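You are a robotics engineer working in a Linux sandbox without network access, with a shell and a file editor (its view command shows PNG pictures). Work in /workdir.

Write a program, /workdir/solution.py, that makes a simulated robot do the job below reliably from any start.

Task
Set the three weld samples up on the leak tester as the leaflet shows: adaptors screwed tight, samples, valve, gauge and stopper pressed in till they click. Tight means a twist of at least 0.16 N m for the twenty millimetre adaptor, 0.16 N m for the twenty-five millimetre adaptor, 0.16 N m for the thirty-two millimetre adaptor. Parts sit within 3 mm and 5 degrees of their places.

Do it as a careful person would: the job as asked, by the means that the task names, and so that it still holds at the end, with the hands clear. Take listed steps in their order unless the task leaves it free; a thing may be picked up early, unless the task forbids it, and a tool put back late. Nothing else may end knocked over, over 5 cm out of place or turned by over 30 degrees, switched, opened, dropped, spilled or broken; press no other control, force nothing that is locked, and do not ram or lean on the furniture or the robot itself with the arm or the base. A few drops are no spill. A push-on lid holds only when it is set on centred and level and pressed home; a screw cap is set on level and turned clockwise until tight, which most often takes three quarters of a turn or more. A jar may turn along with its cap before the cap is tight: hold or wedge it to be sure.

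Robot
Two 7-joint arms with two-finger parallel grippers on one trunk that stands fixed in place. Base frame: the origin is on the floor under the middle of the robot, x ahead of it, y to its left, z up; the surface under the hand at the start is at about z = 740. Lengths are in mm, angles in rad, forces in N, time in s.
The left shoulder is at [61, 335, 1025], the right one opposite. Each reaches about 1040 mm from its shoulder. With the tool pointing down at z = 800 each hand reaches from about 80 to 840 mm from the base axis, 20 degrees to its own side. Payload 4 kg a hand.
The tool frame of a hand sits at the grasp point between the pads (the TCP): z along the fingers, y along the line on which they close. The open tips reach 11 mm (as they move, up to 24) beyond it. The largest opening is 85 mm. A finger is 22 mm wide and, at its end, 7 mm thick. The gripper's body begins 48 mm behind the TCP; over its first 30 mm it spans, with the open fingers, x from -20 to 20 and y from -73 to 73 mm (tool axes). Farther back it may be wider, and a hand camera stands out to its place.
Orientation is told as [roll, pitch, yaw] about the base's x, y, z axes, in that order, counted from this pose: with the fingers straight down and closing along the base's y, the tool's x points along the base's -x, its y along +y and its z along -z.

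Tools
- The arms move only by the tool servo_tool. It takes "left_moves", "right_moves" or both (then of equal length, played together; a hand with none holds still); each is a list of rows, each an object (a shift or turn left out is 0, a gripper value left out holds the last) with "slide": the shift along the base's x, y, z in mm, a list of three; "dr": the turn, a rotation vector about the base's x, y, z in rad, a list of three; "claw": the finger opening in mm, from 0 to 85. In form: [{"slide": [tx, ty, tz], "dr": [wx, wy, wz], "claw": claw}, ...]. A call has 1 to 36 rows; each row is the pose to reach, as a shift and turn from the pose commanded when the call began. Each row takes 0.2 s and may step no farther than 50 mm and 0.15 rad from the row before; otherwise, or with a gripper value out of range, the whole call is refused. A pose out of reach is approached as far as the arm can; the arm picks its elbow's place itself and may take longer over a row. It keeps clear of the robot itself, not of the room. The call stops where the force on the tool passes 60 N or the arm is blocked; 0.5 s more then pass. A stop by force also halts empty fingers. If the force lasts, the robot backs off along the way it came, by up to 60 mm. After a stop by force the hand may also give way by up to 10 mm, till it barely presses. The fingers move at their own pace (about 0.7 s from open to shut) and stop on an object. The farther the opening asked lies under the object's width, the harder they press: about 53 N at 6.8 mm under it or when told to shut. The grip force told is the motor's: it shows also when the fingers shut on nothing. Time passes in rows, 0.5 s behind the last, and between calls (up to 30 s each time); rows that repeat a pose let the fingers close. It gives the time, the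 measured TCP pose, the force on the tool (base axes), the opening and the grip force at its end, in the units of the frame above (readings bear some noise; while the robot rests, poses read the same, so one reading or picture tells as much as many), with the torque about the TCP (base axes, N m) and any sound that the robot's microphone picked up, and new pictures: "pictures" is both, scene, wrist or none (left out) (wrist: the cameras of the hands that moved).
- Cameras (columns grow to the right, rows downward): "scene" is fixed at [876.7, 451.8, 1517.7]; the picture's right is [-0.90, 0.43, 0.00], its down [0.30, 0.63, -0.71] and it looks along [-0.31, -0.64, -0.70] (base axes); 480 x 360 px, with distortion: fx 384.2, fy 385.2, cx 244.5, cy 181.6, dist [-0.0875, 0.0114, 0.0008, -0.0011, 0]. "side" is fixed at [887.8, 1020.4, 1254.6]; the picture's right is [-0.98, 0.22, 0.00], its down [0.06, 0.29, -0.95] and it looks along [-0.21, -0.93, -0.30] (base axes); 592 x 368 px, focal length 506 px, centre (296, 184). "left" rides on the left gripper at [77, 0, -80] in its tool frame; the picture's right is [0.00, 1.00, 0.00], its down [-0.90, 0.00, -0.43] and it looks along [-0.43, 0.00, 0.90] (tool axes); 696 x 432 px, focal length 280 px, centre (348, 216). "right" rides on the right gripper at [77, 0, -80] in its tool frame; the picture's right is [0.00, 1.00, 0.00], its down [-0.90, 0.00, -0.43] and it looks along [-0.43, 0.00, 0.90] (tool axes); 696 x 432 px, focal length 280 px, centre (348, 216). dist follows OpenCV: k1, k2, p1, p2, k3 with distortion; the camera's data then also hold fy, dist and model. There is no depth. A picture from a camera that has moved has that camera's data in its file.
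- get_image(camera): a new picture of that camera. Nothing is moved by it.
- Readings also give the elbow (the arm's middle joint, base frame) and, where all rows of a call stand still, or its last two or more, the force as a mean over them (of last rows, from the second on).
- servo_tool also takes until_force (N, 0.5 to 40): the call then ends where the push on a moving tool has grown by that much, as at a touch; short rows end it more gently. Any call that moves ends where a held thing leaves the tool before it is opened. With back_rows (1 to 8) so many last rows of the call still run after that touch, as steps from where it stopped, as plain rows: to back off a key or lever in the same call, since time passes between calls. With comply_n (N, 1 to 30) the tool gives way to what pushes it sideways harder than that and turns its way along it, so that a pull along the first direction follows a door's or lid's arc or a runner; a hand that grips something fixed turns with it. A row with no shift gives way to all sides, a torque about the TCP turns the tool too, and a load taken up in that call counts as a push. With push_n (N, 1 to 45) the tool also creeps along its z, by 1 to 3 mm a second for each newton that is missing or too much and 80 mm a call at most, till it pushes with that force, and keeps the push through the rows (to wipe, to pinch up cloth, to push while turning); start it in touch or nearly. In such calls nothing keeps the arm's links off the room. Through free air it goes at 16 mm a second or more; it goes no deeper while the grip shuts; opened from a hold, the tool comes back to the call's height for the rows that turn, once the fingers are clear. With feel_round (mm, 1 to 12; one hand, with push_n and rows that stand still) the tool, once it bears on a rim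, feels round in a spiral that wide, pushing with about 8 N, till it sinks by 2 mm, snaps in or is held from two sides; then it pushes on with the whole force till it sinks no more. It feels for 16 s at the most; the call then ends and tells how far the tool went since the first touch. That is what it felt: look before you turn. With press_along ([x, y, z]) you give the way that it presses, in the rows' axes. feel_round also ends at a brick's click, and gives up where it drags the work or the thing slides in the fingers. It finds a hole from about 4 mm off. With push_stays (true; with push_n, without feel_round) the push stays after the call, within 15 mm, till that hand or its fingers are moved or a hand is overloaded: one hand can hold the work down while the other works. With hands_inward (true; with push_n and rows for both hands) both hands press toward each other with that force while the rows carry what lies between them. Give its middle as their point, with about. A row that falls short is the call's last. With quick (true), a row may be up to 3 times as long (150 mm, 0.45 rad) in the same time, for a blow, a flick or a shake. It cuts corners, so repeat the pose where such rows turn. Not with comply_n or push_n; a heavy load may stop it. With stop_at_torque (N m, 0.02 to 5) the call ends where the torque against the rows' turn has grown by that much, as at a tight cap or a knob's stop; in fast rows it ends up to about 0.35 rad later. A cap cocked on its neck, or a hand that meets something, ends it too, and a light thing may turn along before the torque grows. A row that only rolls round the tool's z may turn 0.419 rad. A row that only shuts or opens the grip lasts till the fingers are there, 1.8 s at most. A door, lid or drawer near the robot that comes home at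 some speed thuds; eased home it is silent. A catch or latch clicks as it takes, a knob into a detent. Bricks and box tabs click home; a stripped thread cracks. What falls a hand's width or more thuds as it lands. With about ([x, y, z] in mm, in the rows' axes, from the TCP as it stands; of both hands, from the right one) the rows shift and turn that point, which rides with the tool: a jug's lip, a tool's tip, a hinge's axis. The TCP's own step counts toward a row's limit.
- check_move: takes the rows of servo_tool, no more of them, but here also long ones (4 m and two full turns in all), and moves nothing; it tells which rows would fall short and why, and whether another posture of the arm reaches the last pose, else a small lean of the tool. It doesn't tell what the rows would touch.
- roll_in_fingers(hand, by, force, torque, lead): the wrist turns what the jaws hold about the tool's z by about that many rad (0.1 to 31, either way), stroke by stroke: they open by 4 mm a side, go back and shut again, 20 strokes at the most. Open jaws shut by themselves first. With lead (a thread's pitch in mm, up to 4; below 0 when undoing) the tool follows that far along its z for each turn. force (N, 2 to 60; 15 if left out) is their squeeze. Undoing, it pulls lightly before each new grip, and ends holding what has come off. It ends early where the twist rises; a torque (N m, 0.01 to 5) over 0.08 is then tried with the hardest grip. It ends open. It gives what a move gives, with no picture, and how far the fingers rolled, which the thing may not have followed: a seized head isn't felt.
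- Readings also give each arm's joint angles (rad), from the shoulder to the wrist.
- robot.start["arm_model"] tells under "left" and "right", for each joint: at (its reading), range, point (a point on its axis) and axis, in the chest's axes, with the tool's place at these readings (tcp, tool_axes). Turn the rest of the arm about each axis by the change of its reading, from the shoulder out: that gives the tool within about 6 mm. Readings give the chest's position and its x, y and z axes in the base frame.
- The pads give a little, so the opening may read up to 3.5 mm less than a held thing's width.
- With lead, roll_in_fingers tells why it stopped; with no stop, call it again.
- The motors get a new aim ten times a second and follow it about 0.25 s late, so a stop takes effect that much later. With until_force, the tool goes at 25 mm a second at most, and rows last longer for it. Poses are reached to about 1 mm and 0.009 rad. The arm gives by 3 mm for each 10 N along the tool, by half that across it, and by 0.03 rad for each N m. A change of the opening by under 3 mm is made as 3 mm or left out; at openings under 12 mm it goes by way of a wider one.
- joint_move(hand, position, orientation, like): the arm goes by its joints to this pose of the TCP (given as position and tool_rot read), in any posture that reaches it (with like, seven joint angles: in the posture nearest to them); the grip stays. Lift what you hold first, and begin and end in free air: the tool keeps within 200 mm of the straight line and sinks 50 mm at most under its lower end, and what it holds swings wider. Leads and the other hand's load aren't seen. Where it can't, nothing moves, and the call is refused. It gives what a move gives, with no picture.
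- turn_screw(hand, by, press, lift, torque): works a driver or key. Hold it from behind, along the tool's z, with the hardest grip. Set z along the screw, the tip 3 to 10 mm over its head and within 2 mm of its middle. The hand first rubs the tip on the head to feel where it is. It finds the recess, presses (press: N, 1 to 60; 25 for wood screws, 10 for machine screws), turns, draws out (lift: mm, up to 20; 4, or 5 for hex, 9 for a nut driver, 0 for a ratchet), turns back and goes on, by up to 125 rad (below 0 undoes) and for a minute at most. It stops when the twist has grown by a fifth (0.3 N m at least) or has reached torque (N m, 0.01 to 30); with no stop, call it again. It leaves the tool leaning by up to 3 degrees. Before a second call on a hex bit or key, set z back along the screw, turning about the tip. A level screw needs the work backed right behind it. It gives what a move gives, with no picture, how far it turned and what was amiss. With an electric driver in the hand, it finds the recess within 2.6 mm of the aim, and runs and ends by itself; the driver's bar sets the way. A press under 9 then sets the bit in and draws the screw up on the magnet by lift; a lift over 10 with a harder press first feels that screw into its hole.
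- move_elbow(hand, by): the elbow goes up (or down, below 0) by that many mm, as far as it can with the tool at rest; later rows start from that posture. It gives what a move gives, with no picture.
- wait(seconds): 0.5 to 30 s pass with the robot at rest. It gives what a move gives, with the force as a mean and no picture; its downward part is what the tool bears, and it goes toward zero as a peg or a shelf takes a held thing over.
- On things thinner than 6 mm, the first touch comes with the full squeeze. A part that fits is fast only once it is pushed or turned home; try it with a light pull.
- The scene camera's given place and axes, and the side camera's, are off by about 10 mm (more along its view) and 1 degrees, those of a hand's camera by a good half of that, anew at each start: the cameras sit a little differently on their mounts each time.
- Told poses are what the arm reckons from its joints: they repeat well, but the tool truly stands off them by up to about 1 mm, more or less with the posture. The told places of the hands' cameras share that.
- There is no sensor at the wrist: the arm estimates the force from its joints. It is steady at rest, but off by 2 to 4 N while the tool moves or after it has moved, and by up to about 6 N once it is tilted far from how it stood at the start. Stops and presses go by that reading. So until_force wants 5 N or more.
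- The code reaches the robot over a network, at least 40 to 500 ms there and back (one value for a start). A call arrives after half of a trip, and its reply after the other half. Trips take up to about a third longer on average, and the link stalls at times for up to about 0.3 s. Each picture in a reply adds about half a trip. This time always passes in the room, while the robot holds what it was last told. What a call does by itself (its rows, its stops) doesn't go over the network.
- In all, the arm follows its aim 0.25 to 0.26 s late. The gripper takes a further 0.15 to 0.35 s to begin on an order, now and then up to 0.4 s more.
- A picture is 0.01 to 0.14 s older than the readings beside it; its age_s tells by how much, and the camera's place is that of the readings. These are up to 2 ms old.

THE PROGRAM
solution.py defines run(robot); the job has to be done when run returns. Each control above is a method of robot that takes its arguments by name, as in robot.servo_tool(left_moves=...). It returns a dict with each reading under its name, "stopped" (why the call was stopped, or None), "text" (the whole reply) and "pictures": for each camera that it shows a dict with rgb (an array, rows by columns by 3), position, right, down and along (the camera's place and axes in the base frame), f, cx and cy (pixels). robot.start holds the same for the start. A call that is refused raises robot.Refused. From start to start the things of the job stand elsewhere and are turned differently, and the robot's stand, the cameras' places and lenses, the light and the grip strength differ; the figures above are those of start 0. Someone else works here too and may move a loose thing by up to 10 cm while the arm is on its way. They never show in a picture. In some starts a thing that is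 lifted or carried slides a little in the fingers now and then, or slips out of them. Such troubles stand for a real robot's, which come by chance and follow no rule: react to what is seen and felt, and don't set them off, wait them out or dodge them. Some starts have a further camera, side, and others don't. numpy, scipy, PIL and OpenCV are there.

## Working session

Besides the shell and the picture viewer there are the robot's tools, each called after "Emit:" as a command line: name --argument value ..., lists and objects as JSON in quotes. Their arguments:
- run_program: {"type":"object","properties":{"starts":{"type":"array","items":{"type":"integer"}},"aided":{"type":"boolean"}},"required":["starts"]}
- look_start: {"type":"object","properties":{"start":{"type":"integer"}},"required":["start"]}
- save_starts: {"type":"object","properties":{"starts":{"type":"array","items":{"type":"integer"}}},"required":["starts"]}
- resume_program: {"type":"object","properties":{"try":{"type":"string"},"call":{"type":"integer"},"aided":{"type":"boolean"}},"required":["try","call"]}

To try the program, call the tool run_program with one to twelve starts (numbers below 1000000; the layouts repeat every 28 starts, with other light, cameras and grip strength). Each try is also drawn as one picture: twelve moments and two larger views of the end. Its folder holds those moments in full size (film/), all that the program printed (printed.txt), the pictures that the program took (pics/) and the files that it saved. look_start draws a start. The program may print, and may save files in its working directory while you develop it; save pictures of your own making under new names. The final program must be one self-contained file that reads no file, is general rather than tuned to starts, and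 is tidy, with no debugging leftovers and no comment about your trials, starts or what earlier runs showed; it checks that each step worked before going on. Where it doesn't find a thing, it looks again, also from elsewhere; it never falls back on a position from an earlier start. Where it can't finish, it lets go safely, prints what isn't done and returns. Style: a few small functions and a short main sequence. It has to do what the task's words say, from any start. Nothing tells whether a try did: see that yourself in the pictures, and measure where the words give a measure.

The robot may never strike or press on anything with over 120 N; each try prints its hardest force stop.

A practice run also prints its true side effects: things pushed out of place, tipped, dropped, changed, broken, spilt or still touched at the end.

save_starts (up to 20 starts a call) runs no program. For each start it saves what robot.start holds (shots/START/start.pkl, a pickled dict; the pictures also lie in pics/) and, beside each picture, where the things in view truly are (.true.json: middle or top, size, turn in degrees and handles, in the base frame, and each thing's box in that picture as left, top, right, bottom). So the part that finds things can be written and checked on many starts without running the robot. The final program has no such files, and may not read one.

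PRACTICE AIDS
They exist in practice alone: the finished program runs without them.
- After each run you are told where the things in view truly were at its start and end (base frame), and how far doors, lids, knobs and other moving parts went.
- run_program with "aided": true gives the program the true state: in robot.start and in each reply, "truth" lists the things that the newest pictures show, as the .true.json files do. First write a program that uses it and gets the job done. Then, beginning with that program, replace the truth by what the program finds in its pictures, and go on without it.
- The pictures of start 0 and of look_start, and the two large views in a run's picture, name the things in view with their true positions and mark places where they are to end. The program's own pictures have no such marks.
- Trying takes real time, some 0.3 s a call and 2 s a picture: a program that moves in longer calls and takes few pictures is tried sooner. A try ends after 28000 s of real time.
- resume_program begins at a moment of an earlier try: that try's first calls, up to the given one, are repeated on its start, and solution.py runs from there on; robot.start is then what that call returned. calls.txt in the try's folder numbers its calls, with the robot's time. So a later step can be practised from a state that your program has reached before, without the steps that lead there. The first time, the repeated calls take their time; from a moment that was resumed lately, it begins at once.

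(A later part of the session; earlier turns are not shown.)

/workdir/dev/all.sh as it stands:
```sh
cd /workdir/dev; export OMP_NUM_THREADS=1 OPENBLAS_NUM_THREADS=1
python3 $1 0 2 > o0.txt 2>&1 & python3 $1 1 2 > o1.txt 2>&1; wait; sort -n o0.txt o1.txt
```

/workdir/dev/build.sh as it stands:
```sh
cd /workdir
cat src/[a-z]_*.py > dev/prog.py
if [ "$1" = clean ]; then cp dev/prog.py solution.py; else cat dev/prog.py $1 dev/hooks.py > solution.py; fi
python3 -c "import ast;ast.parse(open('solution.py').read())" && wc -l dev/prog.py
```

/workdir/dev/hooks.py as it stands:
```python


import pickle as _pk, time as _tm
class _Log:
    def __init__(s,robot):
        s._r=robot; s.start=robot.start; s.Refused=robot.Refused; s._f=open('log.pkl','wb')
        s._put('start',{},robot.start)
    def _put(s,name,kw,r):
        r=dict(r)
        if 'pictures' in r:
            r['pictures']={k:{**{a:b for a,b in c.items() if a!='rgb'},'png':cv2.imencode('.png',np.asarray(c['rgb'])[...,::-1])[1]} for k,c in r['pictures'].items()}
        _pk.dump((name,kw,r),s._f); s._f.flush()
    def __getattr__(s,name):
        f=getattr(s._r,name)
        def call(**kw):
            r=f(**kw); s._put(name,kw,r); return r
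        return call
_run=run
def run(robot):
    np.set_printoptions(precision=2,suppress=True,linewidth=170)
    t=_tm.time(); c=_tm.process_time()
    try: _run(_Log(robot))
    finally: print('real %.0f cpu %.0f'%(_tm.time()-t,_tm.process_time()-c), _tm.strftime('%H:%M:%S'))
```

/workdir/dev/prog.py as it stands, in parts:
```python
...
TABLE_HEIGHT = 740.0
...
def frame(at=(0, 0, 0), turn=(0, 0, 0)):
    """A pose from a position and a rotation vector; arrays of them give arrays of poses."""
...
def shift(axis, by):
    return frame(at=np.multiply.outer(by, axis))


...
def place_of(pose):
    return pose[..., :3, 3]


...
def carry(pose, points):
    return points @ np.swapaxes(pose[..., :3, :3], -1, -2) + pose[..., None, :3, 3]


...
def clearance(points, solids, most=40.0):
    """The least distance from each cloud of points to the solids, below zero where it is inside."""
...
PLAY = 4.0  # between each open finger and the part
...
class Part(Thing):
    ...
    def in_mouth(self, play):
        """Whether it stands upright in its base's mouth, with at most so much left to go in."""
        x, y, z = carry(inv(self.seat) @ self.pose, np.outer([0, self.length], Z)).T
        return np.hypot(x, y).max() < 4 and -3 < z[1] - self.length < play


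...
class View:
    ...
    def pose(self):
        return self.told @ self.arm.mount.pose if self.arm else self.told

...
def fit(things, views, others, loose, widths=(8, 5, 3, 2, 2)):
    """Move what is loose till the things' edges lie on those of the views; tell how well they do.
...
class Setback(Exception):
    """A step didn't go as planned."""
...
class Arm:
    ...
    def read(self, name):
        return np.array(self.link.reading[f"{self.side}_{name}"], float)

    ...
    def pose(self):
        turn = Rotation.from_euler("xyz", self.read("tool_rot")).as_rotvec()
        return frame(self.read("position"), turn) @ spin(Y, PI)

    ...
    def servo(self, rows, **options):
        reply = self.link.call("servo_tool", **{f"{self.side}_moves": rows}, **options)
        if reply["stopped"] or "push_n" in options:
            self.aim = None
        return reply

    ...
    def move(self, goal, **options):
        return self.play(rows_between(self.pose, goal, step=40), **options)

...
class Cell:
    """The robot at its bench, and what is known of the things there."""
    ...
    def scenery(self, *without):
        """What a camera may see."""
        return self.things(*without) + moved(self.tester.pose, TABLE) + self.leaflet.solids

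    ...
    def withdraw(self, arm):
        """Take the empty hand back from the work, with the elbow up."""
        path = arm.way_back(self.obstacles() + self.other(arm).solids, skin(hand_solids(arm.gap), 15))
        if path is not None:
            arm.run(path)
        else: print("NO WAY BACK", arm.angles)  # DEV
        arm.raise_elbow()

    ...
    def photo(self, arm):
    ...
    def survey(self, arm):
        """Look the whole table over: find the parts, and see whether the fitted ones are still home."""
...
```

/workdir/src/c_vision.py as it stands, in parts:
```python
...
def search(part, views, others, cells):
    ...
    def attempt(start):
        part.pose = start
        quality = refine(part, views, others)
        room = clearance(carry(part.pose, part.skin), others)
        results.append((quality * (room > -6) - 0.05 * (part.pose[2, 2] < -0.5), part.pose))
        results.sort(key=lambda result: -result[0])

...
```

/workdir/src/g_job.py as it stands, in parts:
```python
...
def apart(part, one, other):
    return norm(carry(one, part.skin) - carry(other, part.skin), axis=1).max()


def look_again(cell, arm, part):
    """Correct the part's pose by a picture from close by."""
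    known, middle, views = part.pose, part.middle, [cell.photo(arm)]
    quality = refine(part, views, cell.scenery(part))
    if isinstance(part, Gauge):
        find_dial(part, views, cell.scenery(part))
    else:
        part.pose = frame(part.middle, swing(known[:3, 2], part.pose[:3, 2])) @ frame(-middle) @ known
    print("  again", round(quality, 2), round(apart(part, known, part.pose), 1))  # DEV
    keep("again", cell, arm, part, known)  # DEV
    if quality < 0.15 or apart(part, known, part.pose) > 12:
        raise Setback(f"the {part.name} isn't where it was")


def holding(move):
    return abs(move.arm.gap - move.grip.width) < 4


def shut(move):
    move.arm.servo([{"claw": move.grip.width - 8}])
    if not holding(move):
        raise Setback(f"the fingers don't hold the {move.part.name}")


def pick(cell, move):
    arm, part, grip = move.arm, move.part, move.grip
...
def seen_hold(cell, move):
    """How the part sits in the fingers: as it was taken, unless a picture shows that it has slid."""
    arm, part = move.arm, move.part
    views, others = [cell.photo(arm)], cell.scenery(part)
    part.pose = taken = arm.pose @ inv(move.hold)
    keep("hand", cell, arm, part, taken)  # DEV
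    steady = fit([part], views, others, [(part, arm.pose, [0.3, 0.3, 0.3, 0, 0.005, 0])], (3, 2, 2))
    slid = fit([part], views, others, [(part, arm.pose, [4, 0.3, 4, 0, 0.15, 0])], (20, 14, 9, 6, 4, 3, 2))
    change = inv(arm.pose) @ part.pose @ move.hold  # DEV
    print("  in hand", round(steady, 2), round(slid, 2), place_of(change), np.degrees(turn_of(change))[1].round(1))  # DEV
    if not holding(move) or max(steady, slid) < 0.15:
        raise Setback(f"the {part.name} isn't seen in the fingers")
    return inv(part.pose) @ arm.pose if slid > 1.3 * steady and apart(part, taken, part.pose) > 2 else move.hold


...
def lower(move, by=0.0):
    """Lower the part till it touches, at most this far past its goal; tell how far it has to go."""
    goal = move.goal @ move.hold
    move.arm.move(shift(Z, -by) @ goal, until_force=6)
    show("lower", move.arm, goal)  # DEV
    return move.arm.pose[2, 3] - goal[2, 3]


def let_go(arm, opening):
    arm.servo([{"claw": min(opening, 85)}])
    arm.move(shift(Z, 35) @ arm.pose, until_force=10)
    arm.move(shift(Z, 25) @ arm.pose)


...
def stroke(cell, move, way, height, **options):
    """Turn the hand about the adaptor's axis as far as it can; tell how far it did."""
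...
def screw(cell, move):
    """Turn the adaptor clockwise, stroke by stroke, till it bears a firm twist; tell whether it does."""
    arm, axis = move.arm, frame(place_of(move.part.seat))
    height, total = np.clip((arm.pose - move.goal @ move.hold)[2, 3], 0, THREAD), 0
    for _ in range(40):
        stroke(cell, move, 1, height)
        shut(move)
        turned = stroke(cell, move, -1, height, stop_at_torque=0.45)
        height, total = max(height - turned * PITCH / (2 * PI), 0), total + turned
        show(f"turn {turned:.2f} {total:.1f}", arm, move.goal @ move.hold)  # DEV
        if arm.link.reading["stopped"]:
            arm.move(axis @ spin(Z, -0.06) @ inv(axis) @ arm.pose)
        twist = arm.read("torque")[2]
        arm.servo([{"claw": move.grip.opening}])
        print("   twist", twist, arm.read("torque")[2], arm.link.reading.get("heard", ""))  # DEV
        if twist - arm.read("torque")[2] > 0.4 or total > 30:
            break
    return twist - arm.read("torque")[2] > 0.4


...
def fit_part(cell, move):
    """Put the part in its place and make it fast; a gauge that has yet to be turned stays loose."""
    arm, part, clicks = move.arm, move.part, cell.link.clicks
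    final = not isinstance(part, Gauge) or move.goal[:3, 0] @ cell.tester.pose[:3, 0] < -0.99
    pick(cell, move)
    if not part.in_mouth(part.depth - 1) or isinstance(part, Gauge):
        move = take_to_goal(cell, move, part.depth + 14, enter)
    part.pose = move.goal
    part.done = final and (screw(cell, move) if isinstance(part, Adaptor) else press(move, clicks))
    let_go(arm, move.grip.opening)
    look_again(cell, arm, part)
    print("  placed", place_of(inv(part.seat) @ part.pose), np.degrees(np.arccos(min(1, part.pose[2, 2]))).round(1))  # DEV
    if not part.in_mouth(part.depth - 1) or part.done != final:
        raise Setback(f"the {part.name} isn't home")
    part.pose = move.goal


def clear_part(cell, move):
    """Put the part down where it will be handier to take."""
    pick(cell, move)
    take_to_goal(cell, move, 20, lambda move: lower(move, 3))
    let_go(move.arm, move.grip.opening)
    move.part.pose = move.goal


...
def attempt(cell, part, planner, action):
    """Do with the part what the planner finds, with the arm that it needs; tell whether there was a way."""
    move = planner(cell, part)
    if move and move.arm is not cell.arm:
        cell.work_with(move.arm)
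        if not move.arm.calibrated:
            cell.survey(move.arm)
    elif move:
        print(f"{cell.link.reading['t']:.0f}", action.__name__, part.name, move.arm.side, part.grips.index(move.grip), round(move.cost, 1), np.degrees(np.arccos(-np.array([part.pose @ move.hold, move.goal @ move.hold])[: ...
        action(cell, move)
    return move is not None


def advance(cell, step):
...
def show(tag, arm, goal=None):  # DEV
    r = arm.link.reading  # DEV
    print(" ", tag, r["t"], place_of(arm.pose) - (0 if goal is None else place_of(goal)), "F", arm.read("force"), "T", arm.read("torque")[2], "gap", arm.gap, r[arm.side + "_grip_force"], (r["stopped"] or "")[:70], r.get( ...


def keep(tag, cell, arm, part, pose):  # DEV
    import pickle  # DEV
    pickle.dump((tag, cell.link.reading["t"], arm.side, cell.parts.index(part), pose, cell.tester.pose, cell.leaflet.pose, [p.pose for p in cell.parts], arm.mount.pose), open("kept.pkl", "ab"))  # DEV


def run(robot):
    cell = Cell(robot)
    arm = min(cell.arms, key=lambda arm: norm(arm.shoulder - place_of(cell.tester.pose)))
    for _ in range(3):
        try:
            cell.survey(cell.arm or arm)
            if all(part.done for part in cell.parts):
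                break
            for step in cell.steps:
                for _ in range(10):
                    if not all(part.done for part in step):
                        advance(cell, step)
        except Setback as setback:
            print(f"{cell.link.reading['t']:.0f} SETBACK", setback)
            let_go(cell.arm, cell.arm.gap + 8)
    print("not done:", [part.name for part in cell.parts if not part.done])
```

View /workdir/dev/m.png

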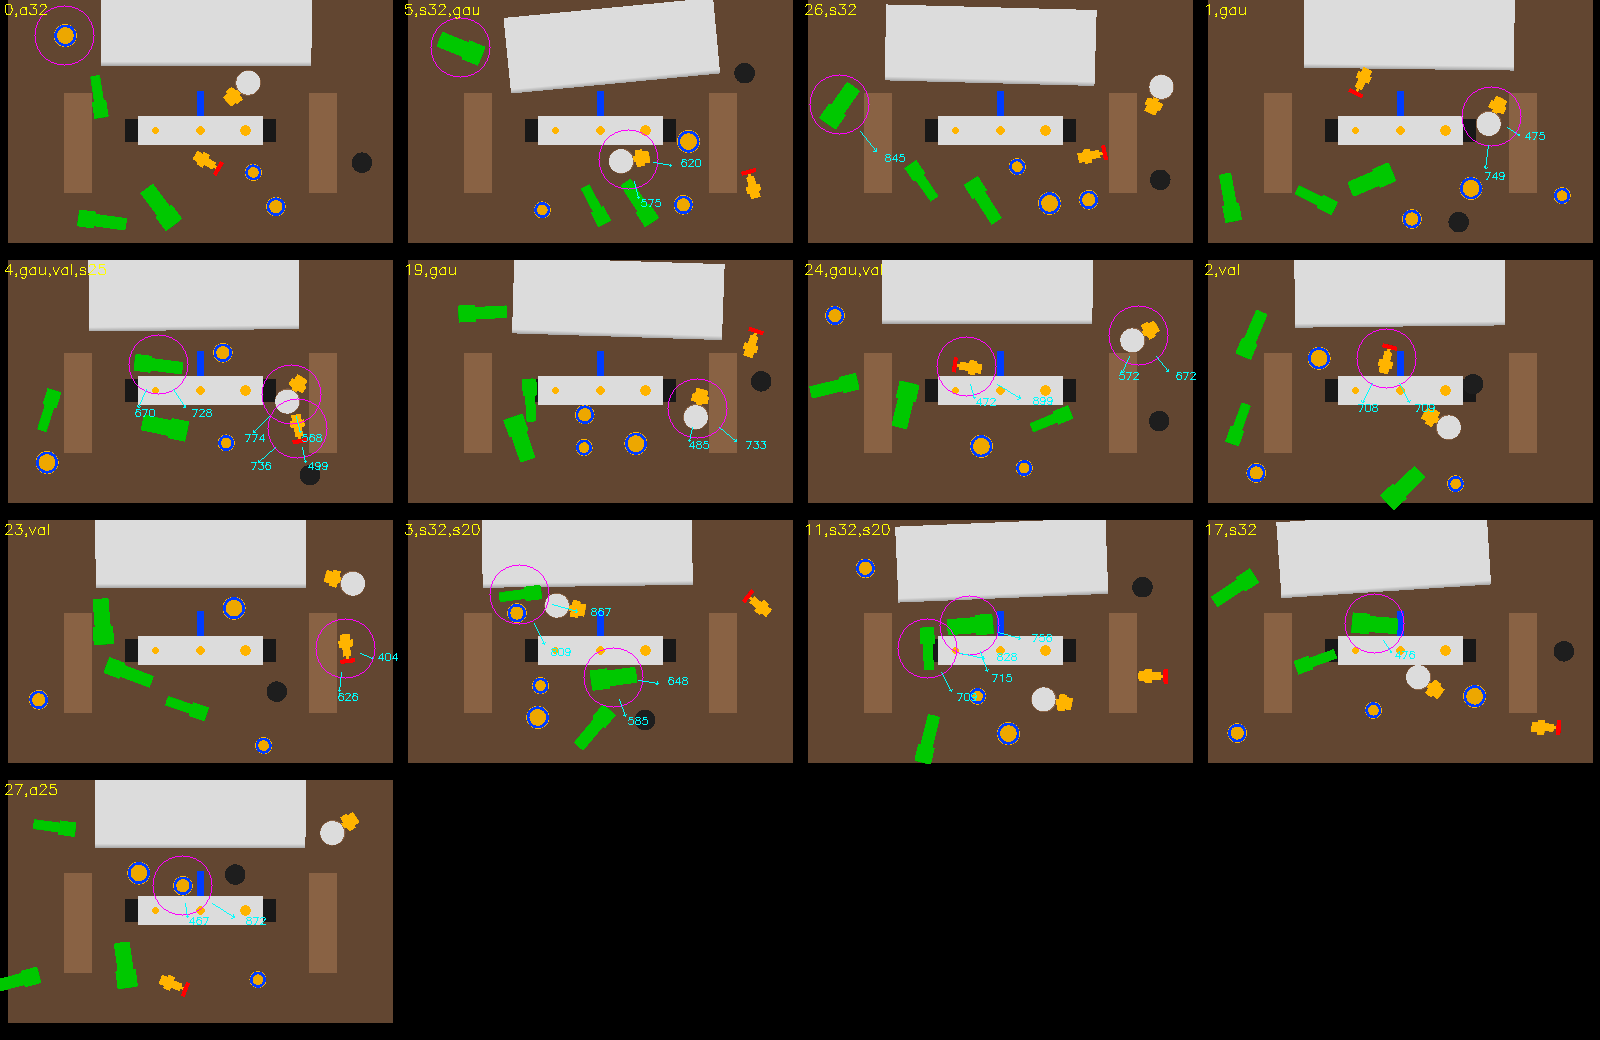

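```bash
cd /workdir; cp -r src dev/src_v2; python3 - <<'E'
import re
p='src/g_job.py'; s=open(p).read()
def sub(a,b):
    global s
    assert s.count(a)==1,(s.count(a),a); s=s.replace(a,b)
i=s.index('def look_again'); j=s.index('def holding')
s=s[:i]+'''def look_again(cell, arm, part):
    """Correct the part's place and heading by a picture from close by."""
    known, views, others = part.pose, [cell.photo(arm)], cell.scenery(part)
    quality = fit([part], views, others, [(part, frame(part.middle), [5, 5, 0, 0, 0, 0.15])], (16, 10, 6, 4, 3, 2))
    print("  again", round(quality, 2), round(apart(part, known, part.pose), 1))  # DEV
    keep("again", cell, arm, part, known)  # DEV
    if quality < 0.15 or apart(part, known, part.pose) > 12:
        raise Setback(f"the {part.name} isn't where it was")


'''+s[j:]
sub('''    if not holding(move) or max(steady, slid) < 0.15:
        raise Setback(f"the {part.name} isn't seen in the fingers")
    return inv(part.pose) @ arm.pose if slid > 1.3 * steady and apart(part, taken, part.pose) > 2 else move.hold
''','''    if not holding(move):
        raise Setback(f"the {part.name} has slipped out of the fingers")
    changed = slid > max(1.3 * steady, steady + 0.08) and apart(part, taken, part.pose) > 2
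    return inv(part.pose) @ arm.pose if changed else move.hold
''')
sub('''    move.arm.move(shift(Z, -by) @ goal, until_force=6)
    show("lower", move.arm, goal)  # DEV
''','''    for force in (6, 7):
        if move.arm.pose[2, 3] > goal[2, 3] + 1 - by and (force == 6 or move.arm.read("force")[2] < 5):
            move.arm.move(shift(Z, -by) @ goal, until_force=force)
            show("lower", move.arm, goal)  # DEV
''')
sub('''    for _ in range(40):
        stroke(cell, move, 1, height)
''','''    for count in range(40):
        if count:
            stroke(cell, move, 1, height)
''')
sub('or total > 30','or total > 45')
sub('''    let_go(arm, move.grip.opening)
    look_again(cell, arm, part)
    print("  placed", place_of(inv(part.seat) @ part.pose), np.degrees(np.arccos(min(1, part.pose[2, 2]))).round(1))  # DEV
    if not part.in_mouth(part.depth - 1) or part.done != final:
        raise Setback(f"the {part.name} isn't home")
    part.pose = move.goal
''','''    if part.done != final:
        raise Setback(f"the {part.name} isn't home")
''')
sub('''    let_go(move.arm, move.grip.opening)
    move.part.pose = move.goal
''','''    move.part.pose = move.goal
''')
sub('''def let_go(arm, opening):
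    arm.servo([{"claw": min(opening, 85)}])
    arm.move(shift(Z, 35) @ arm.pose, until_force=10)
    arm.move(shift(Z, 25) @ arm.pose)
''','''def let_go(cell):
    """Open the fingers if they press on something, and take the hand up and away."""
    arm = cell.arm
    if arm.read("grip_force") > 5:
        arm.servo([{"claw": min(arm.gap + 2 * PLAY + 1, 85)}])
    if arm.pose[2, 3] < TABLE_HEIGHT + 260:
        arm.move(shift(Z, 35) @ arm.pose, until_force=10)
    cell.withdraw(arm)
''')
sub('''        action(cell, move)
''','''        action(cell, move)
        let_go(cell)
''')
i=s.index('def run(robot)')
s=s[:i]+'''def work_round(cell):
    """Look the table over, and do the first step that isn't done; tell whether there was one."""
    cell.survey(cell.arm or min(cell.arms, key=lambda arm: norm(arm.shoulder - place_of(cell.tester.pose))))
    for step in cell.steps:
        if not all(part.done for part in step):
            for _ in range(10):
                if not all(part.done for part in step):
                    advance(cell, step)
            return True
    return False


def run(robot):
    cell = Cell(robot)
    for _ in range(7):
        try:
            if not work_round(cell):
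                break
        except Setback as setback:
            print(f"{cell.link.reading['t']:.0f} SETBACK", setback)
            try:
                let_go(cell)
            except Setback as setback:
                print("SETBACK 2", setback)
    print("not done:", [part.name for part in cell.parts if not part.done])
'''
open(p,'w').write(s)
E
sh dev/build.sh; cat dev/t11.py
```

```text
1241 dev/prog.py
from data import *
for s in range(28)[int(sys.argv[1])::int(sys.argv[2])]:
    cell,views,T,L=open_cell(survey_path(s)); views=[v for v in views if v.arm is views[0].arm][:6]
    P.print=lambda *a:None; cell.calibrate(views[0].arm,views); out=f'{s:2d}'
    for k,p in cell.by.items():
        q=search(p,views,cell.scenery(p),cell.table_cells())
        if p.pose is None: out+=f' {k}:NONE'; continue
        ends=np.outer([0,p.length],Z)
        sec=max([r[0] for r in P.search.results if norm(carry(r[1],ends)-carry(p.pose,ends),axis=1).max()>10]+[0])
        e=p.middle-T[k]['centre']; tilt=np.degrees(np.arccos(p.pose[2,2]))-T[k]['tilt']
        out+=f' {k}:{q*100:.0f}/{sec*100:.0f}'+(f'!({e[0]:.0f},{e[1]:.0f},{e[2]:.0f};{tilt:.0f})' if norm(e)>3 or abs(tilt)>3 else '')
    print(out,flush=True)
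    pickle.dump((cell.tester.pose,cell.leaflet.pose,[p.pose for p in cell.parts],views[0].arm.side,L[0][2]|{'pictures':{}},L[views[-1].k][2]|{'pictures':{}}),open(f'cells/{s}.pkl','wb'))
```

```bash
cd /workdir; python3 - <<'E'
p='src/g_job.py'; s=open(p).read()
a='''    for count in range(40):
        if count:
            stroke(cell, move, 1, height)
'''
assert a in s
s=s.replace(a,'''    for _ in range(40):
        stroke(cell, move, 1, height)
''')
open(p,'w').write(s)
E
sh dev/build.sh; cp -r dev/cells dev/cells_old; time sh dev/all.sh t11.py
```

```text
1240 dev/prog.py
  e=p.middle-T[k]['centre']; tilt=np.degrees(np.arccos(p.pose[2,2]))-T[k]['tilt']
  e=p.middle-T[k]['centre']; tilt=np.degrees(np.arccos(p.pose[2,2]))-T[k]['tilt']
 0 s32:45/25 s25:48/29 s20:55/24 a32:43/8!(1,-3,-0;0) a25:29/16 a20:33/25 val:30/18 gau:43/31 sto:39/32
/workdir/dev/t11.py:10: RuntimeWarning: invalid value encountered in arccos
/workdir/dev/t11.py:10: RuntimeWarning: invalid value encountered in arccos
 1 s32:44/23 s25:43/22 s20:53/24 a32:31/10 a25:30/16 a20:32/11 val:38/13 gau:34/10 sto:46/37
 2 s32:49/28 s25:53/28 s20:50/24 a32:46/23 a25:43/17 a20:38/22 val:44/16 gau:48/41 sto:41/35
 3 s32:55/28 s25:55/26 s20:49/21 a32:44/21 a25:44/20 a20:42/27 val:41/12 gau:45/29 sto:54/46
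 4 s32:59/29 s25:57/27 s20:57/29 a32:46/18 a25:46/28 a20:44/37 val:42/12 gau:42/34 sto:44/40
 5 s32:46/24 s25:58/24 s20:47/23 a32:36/14 a25:37/27 a20:37/24 val:42/22 gau:37/26 sto:43/38
 6 s32:62/32 s25:70/37 s20:65/29 a32:43/19 a25:45/20 a20:46/25 val:50/15 gau:46/15 sto:55/50
 7 s32:48/23 s25:56/26 s20:57/23 a32:39/18 a25:42/25 a20:43/15 val:45/13 gau:40/11 sto:46/38
 8 s32:63/29 s25:61/30 s20:59/25 a32:48/16 a25:43/22 a20:42/30 val:48/20 gau:55/24 sto:54/47
 9 s32:54/28 s25:56/30 s20:64/23 a32:52/21 a25:44/19 a20:44/22 val:43/23 gau:49/16 sto:52/44
10 s32:59/32 s25:63/31 s20:61/31 a32:47/12 a25:41/23 a20:43/33 val:48/13 gau:55/19 sto:57/50
11 s32:46/27 s25:47/24 s20:46/24 a32:42/21 a25:42/15 a20:36/35 val:34/19 gau:37/25 sto:48/41
12 s32:43/23 s25:46/26 s20:51/24 a32:31/17 a25:39/33 a20:35/18 val:37/12 gau:46/13 sto:42/35
13 s32:54/25 s25:64/32 s20:56/26 a32:41/19 a25:45/22 a20:46/28 val:46/20 gau:49/16 sto:50/42
14 s32:56/28 s25:53/33 s20:56/26 a32:44/13 a25:43/18 a20:36/35 val:37/13 gau:46/40 sto:50/42
15 s32:50/27 s25:47/27 s20:55/24 a32:44/13 a25:37/17 a20:34/18 val:34/12 gau:47/11 sto:43/38
16 s32:48/25 s25:48/32 s20:40/21 a32:35/14 a25:35/22 a20:40/21 val:42/25 gau:42/8 sto:44/38
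17 s32:58/39 s25:58/27 s20:66/31 a32:40/15 a25:46/18 a20:39/23 val:51/24 gau:46/31 sto:54/50
18 s32:47/22 s25:57/30 s20:51/22 a32:37/17 a25:39/15 a20:34/32 val:41/7 gau:41/11 sto:43/35
19 s32:49/22 s25:53/28 s20:54/18!(-1,-1,-0;3) a32:37/11 a25:33/17 a20:34/19 val:42/24 gau:48/37 sto:46/41
20 s32:47/24 s25:48/21 s20:56/24 a32:46/15 a25:35/18 a20:36/19 val:43/22 gau:46/12 sto:44/37
21 s32:44/25 s25:56/25 s20:45/23 a32:40/15 a25:35/16 a20:34/15 val:42/15 gau:31/22 sto:39/32
22 s32:53/32 s25:57/32 s20:66/30 a32:41/15 a25:41/21 a20:42/20 val:48/15 gau:46/12 sto:51/45
23 s32:63/29 s25:67/31 s20:62/27 a32:50/18 a25:46/25 a20:45/22 val:44/14 gau:54/38 sto:54/46
24 s32:54/31 s25:52/27 s20:54/24 a32:34/18 a25:45/20 a20:40/20 val:43/11 gau:47/42 sto:45/39
25 s32:55/30 s25:62/31 s20:62/24 a32:46/20 a25:47/26 a20:50/17 val:48/16 gau:44/30 sto:57/47
26 s32:44/26 s25:49/27 s20:53/23 a32:35/12 a25:35/15 a20:34/25 val:39/18 gau:49/13 sto:44/36
27 s32:48/26 s25:46/23 s20:54/26 a32:44/23 a25:45/21 a20:40/33 val:39/18 gau:47/10 sto:52/44
real	2m38.018s
user	5m11.414s
sys	0m1.901s
```

```bash
cd /workdir; python3 - <<'E'
p='src/c_vision.py'; s=open(p).read()
a='''        room = clearance(carry(part.pose, part.skin), others)
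        results.append((quality * (room > -6) - 0.05 * (part.pose[2, 2] < -0.5), part.pose))
'''
assert a in s
s=s.replace(a,'''        room = clearance(carry(part.pose, part.skin)[:, None], others)
        results.append((quality * (room.min() > -6 and np.median(room) > 0) - 0.05 * (part.pose[2, 2] < -0.5), part.pose))
''')
open(p,'w').write(s)
E
sh dev/build.sh
```

```text
1240 dev/prog.py
```

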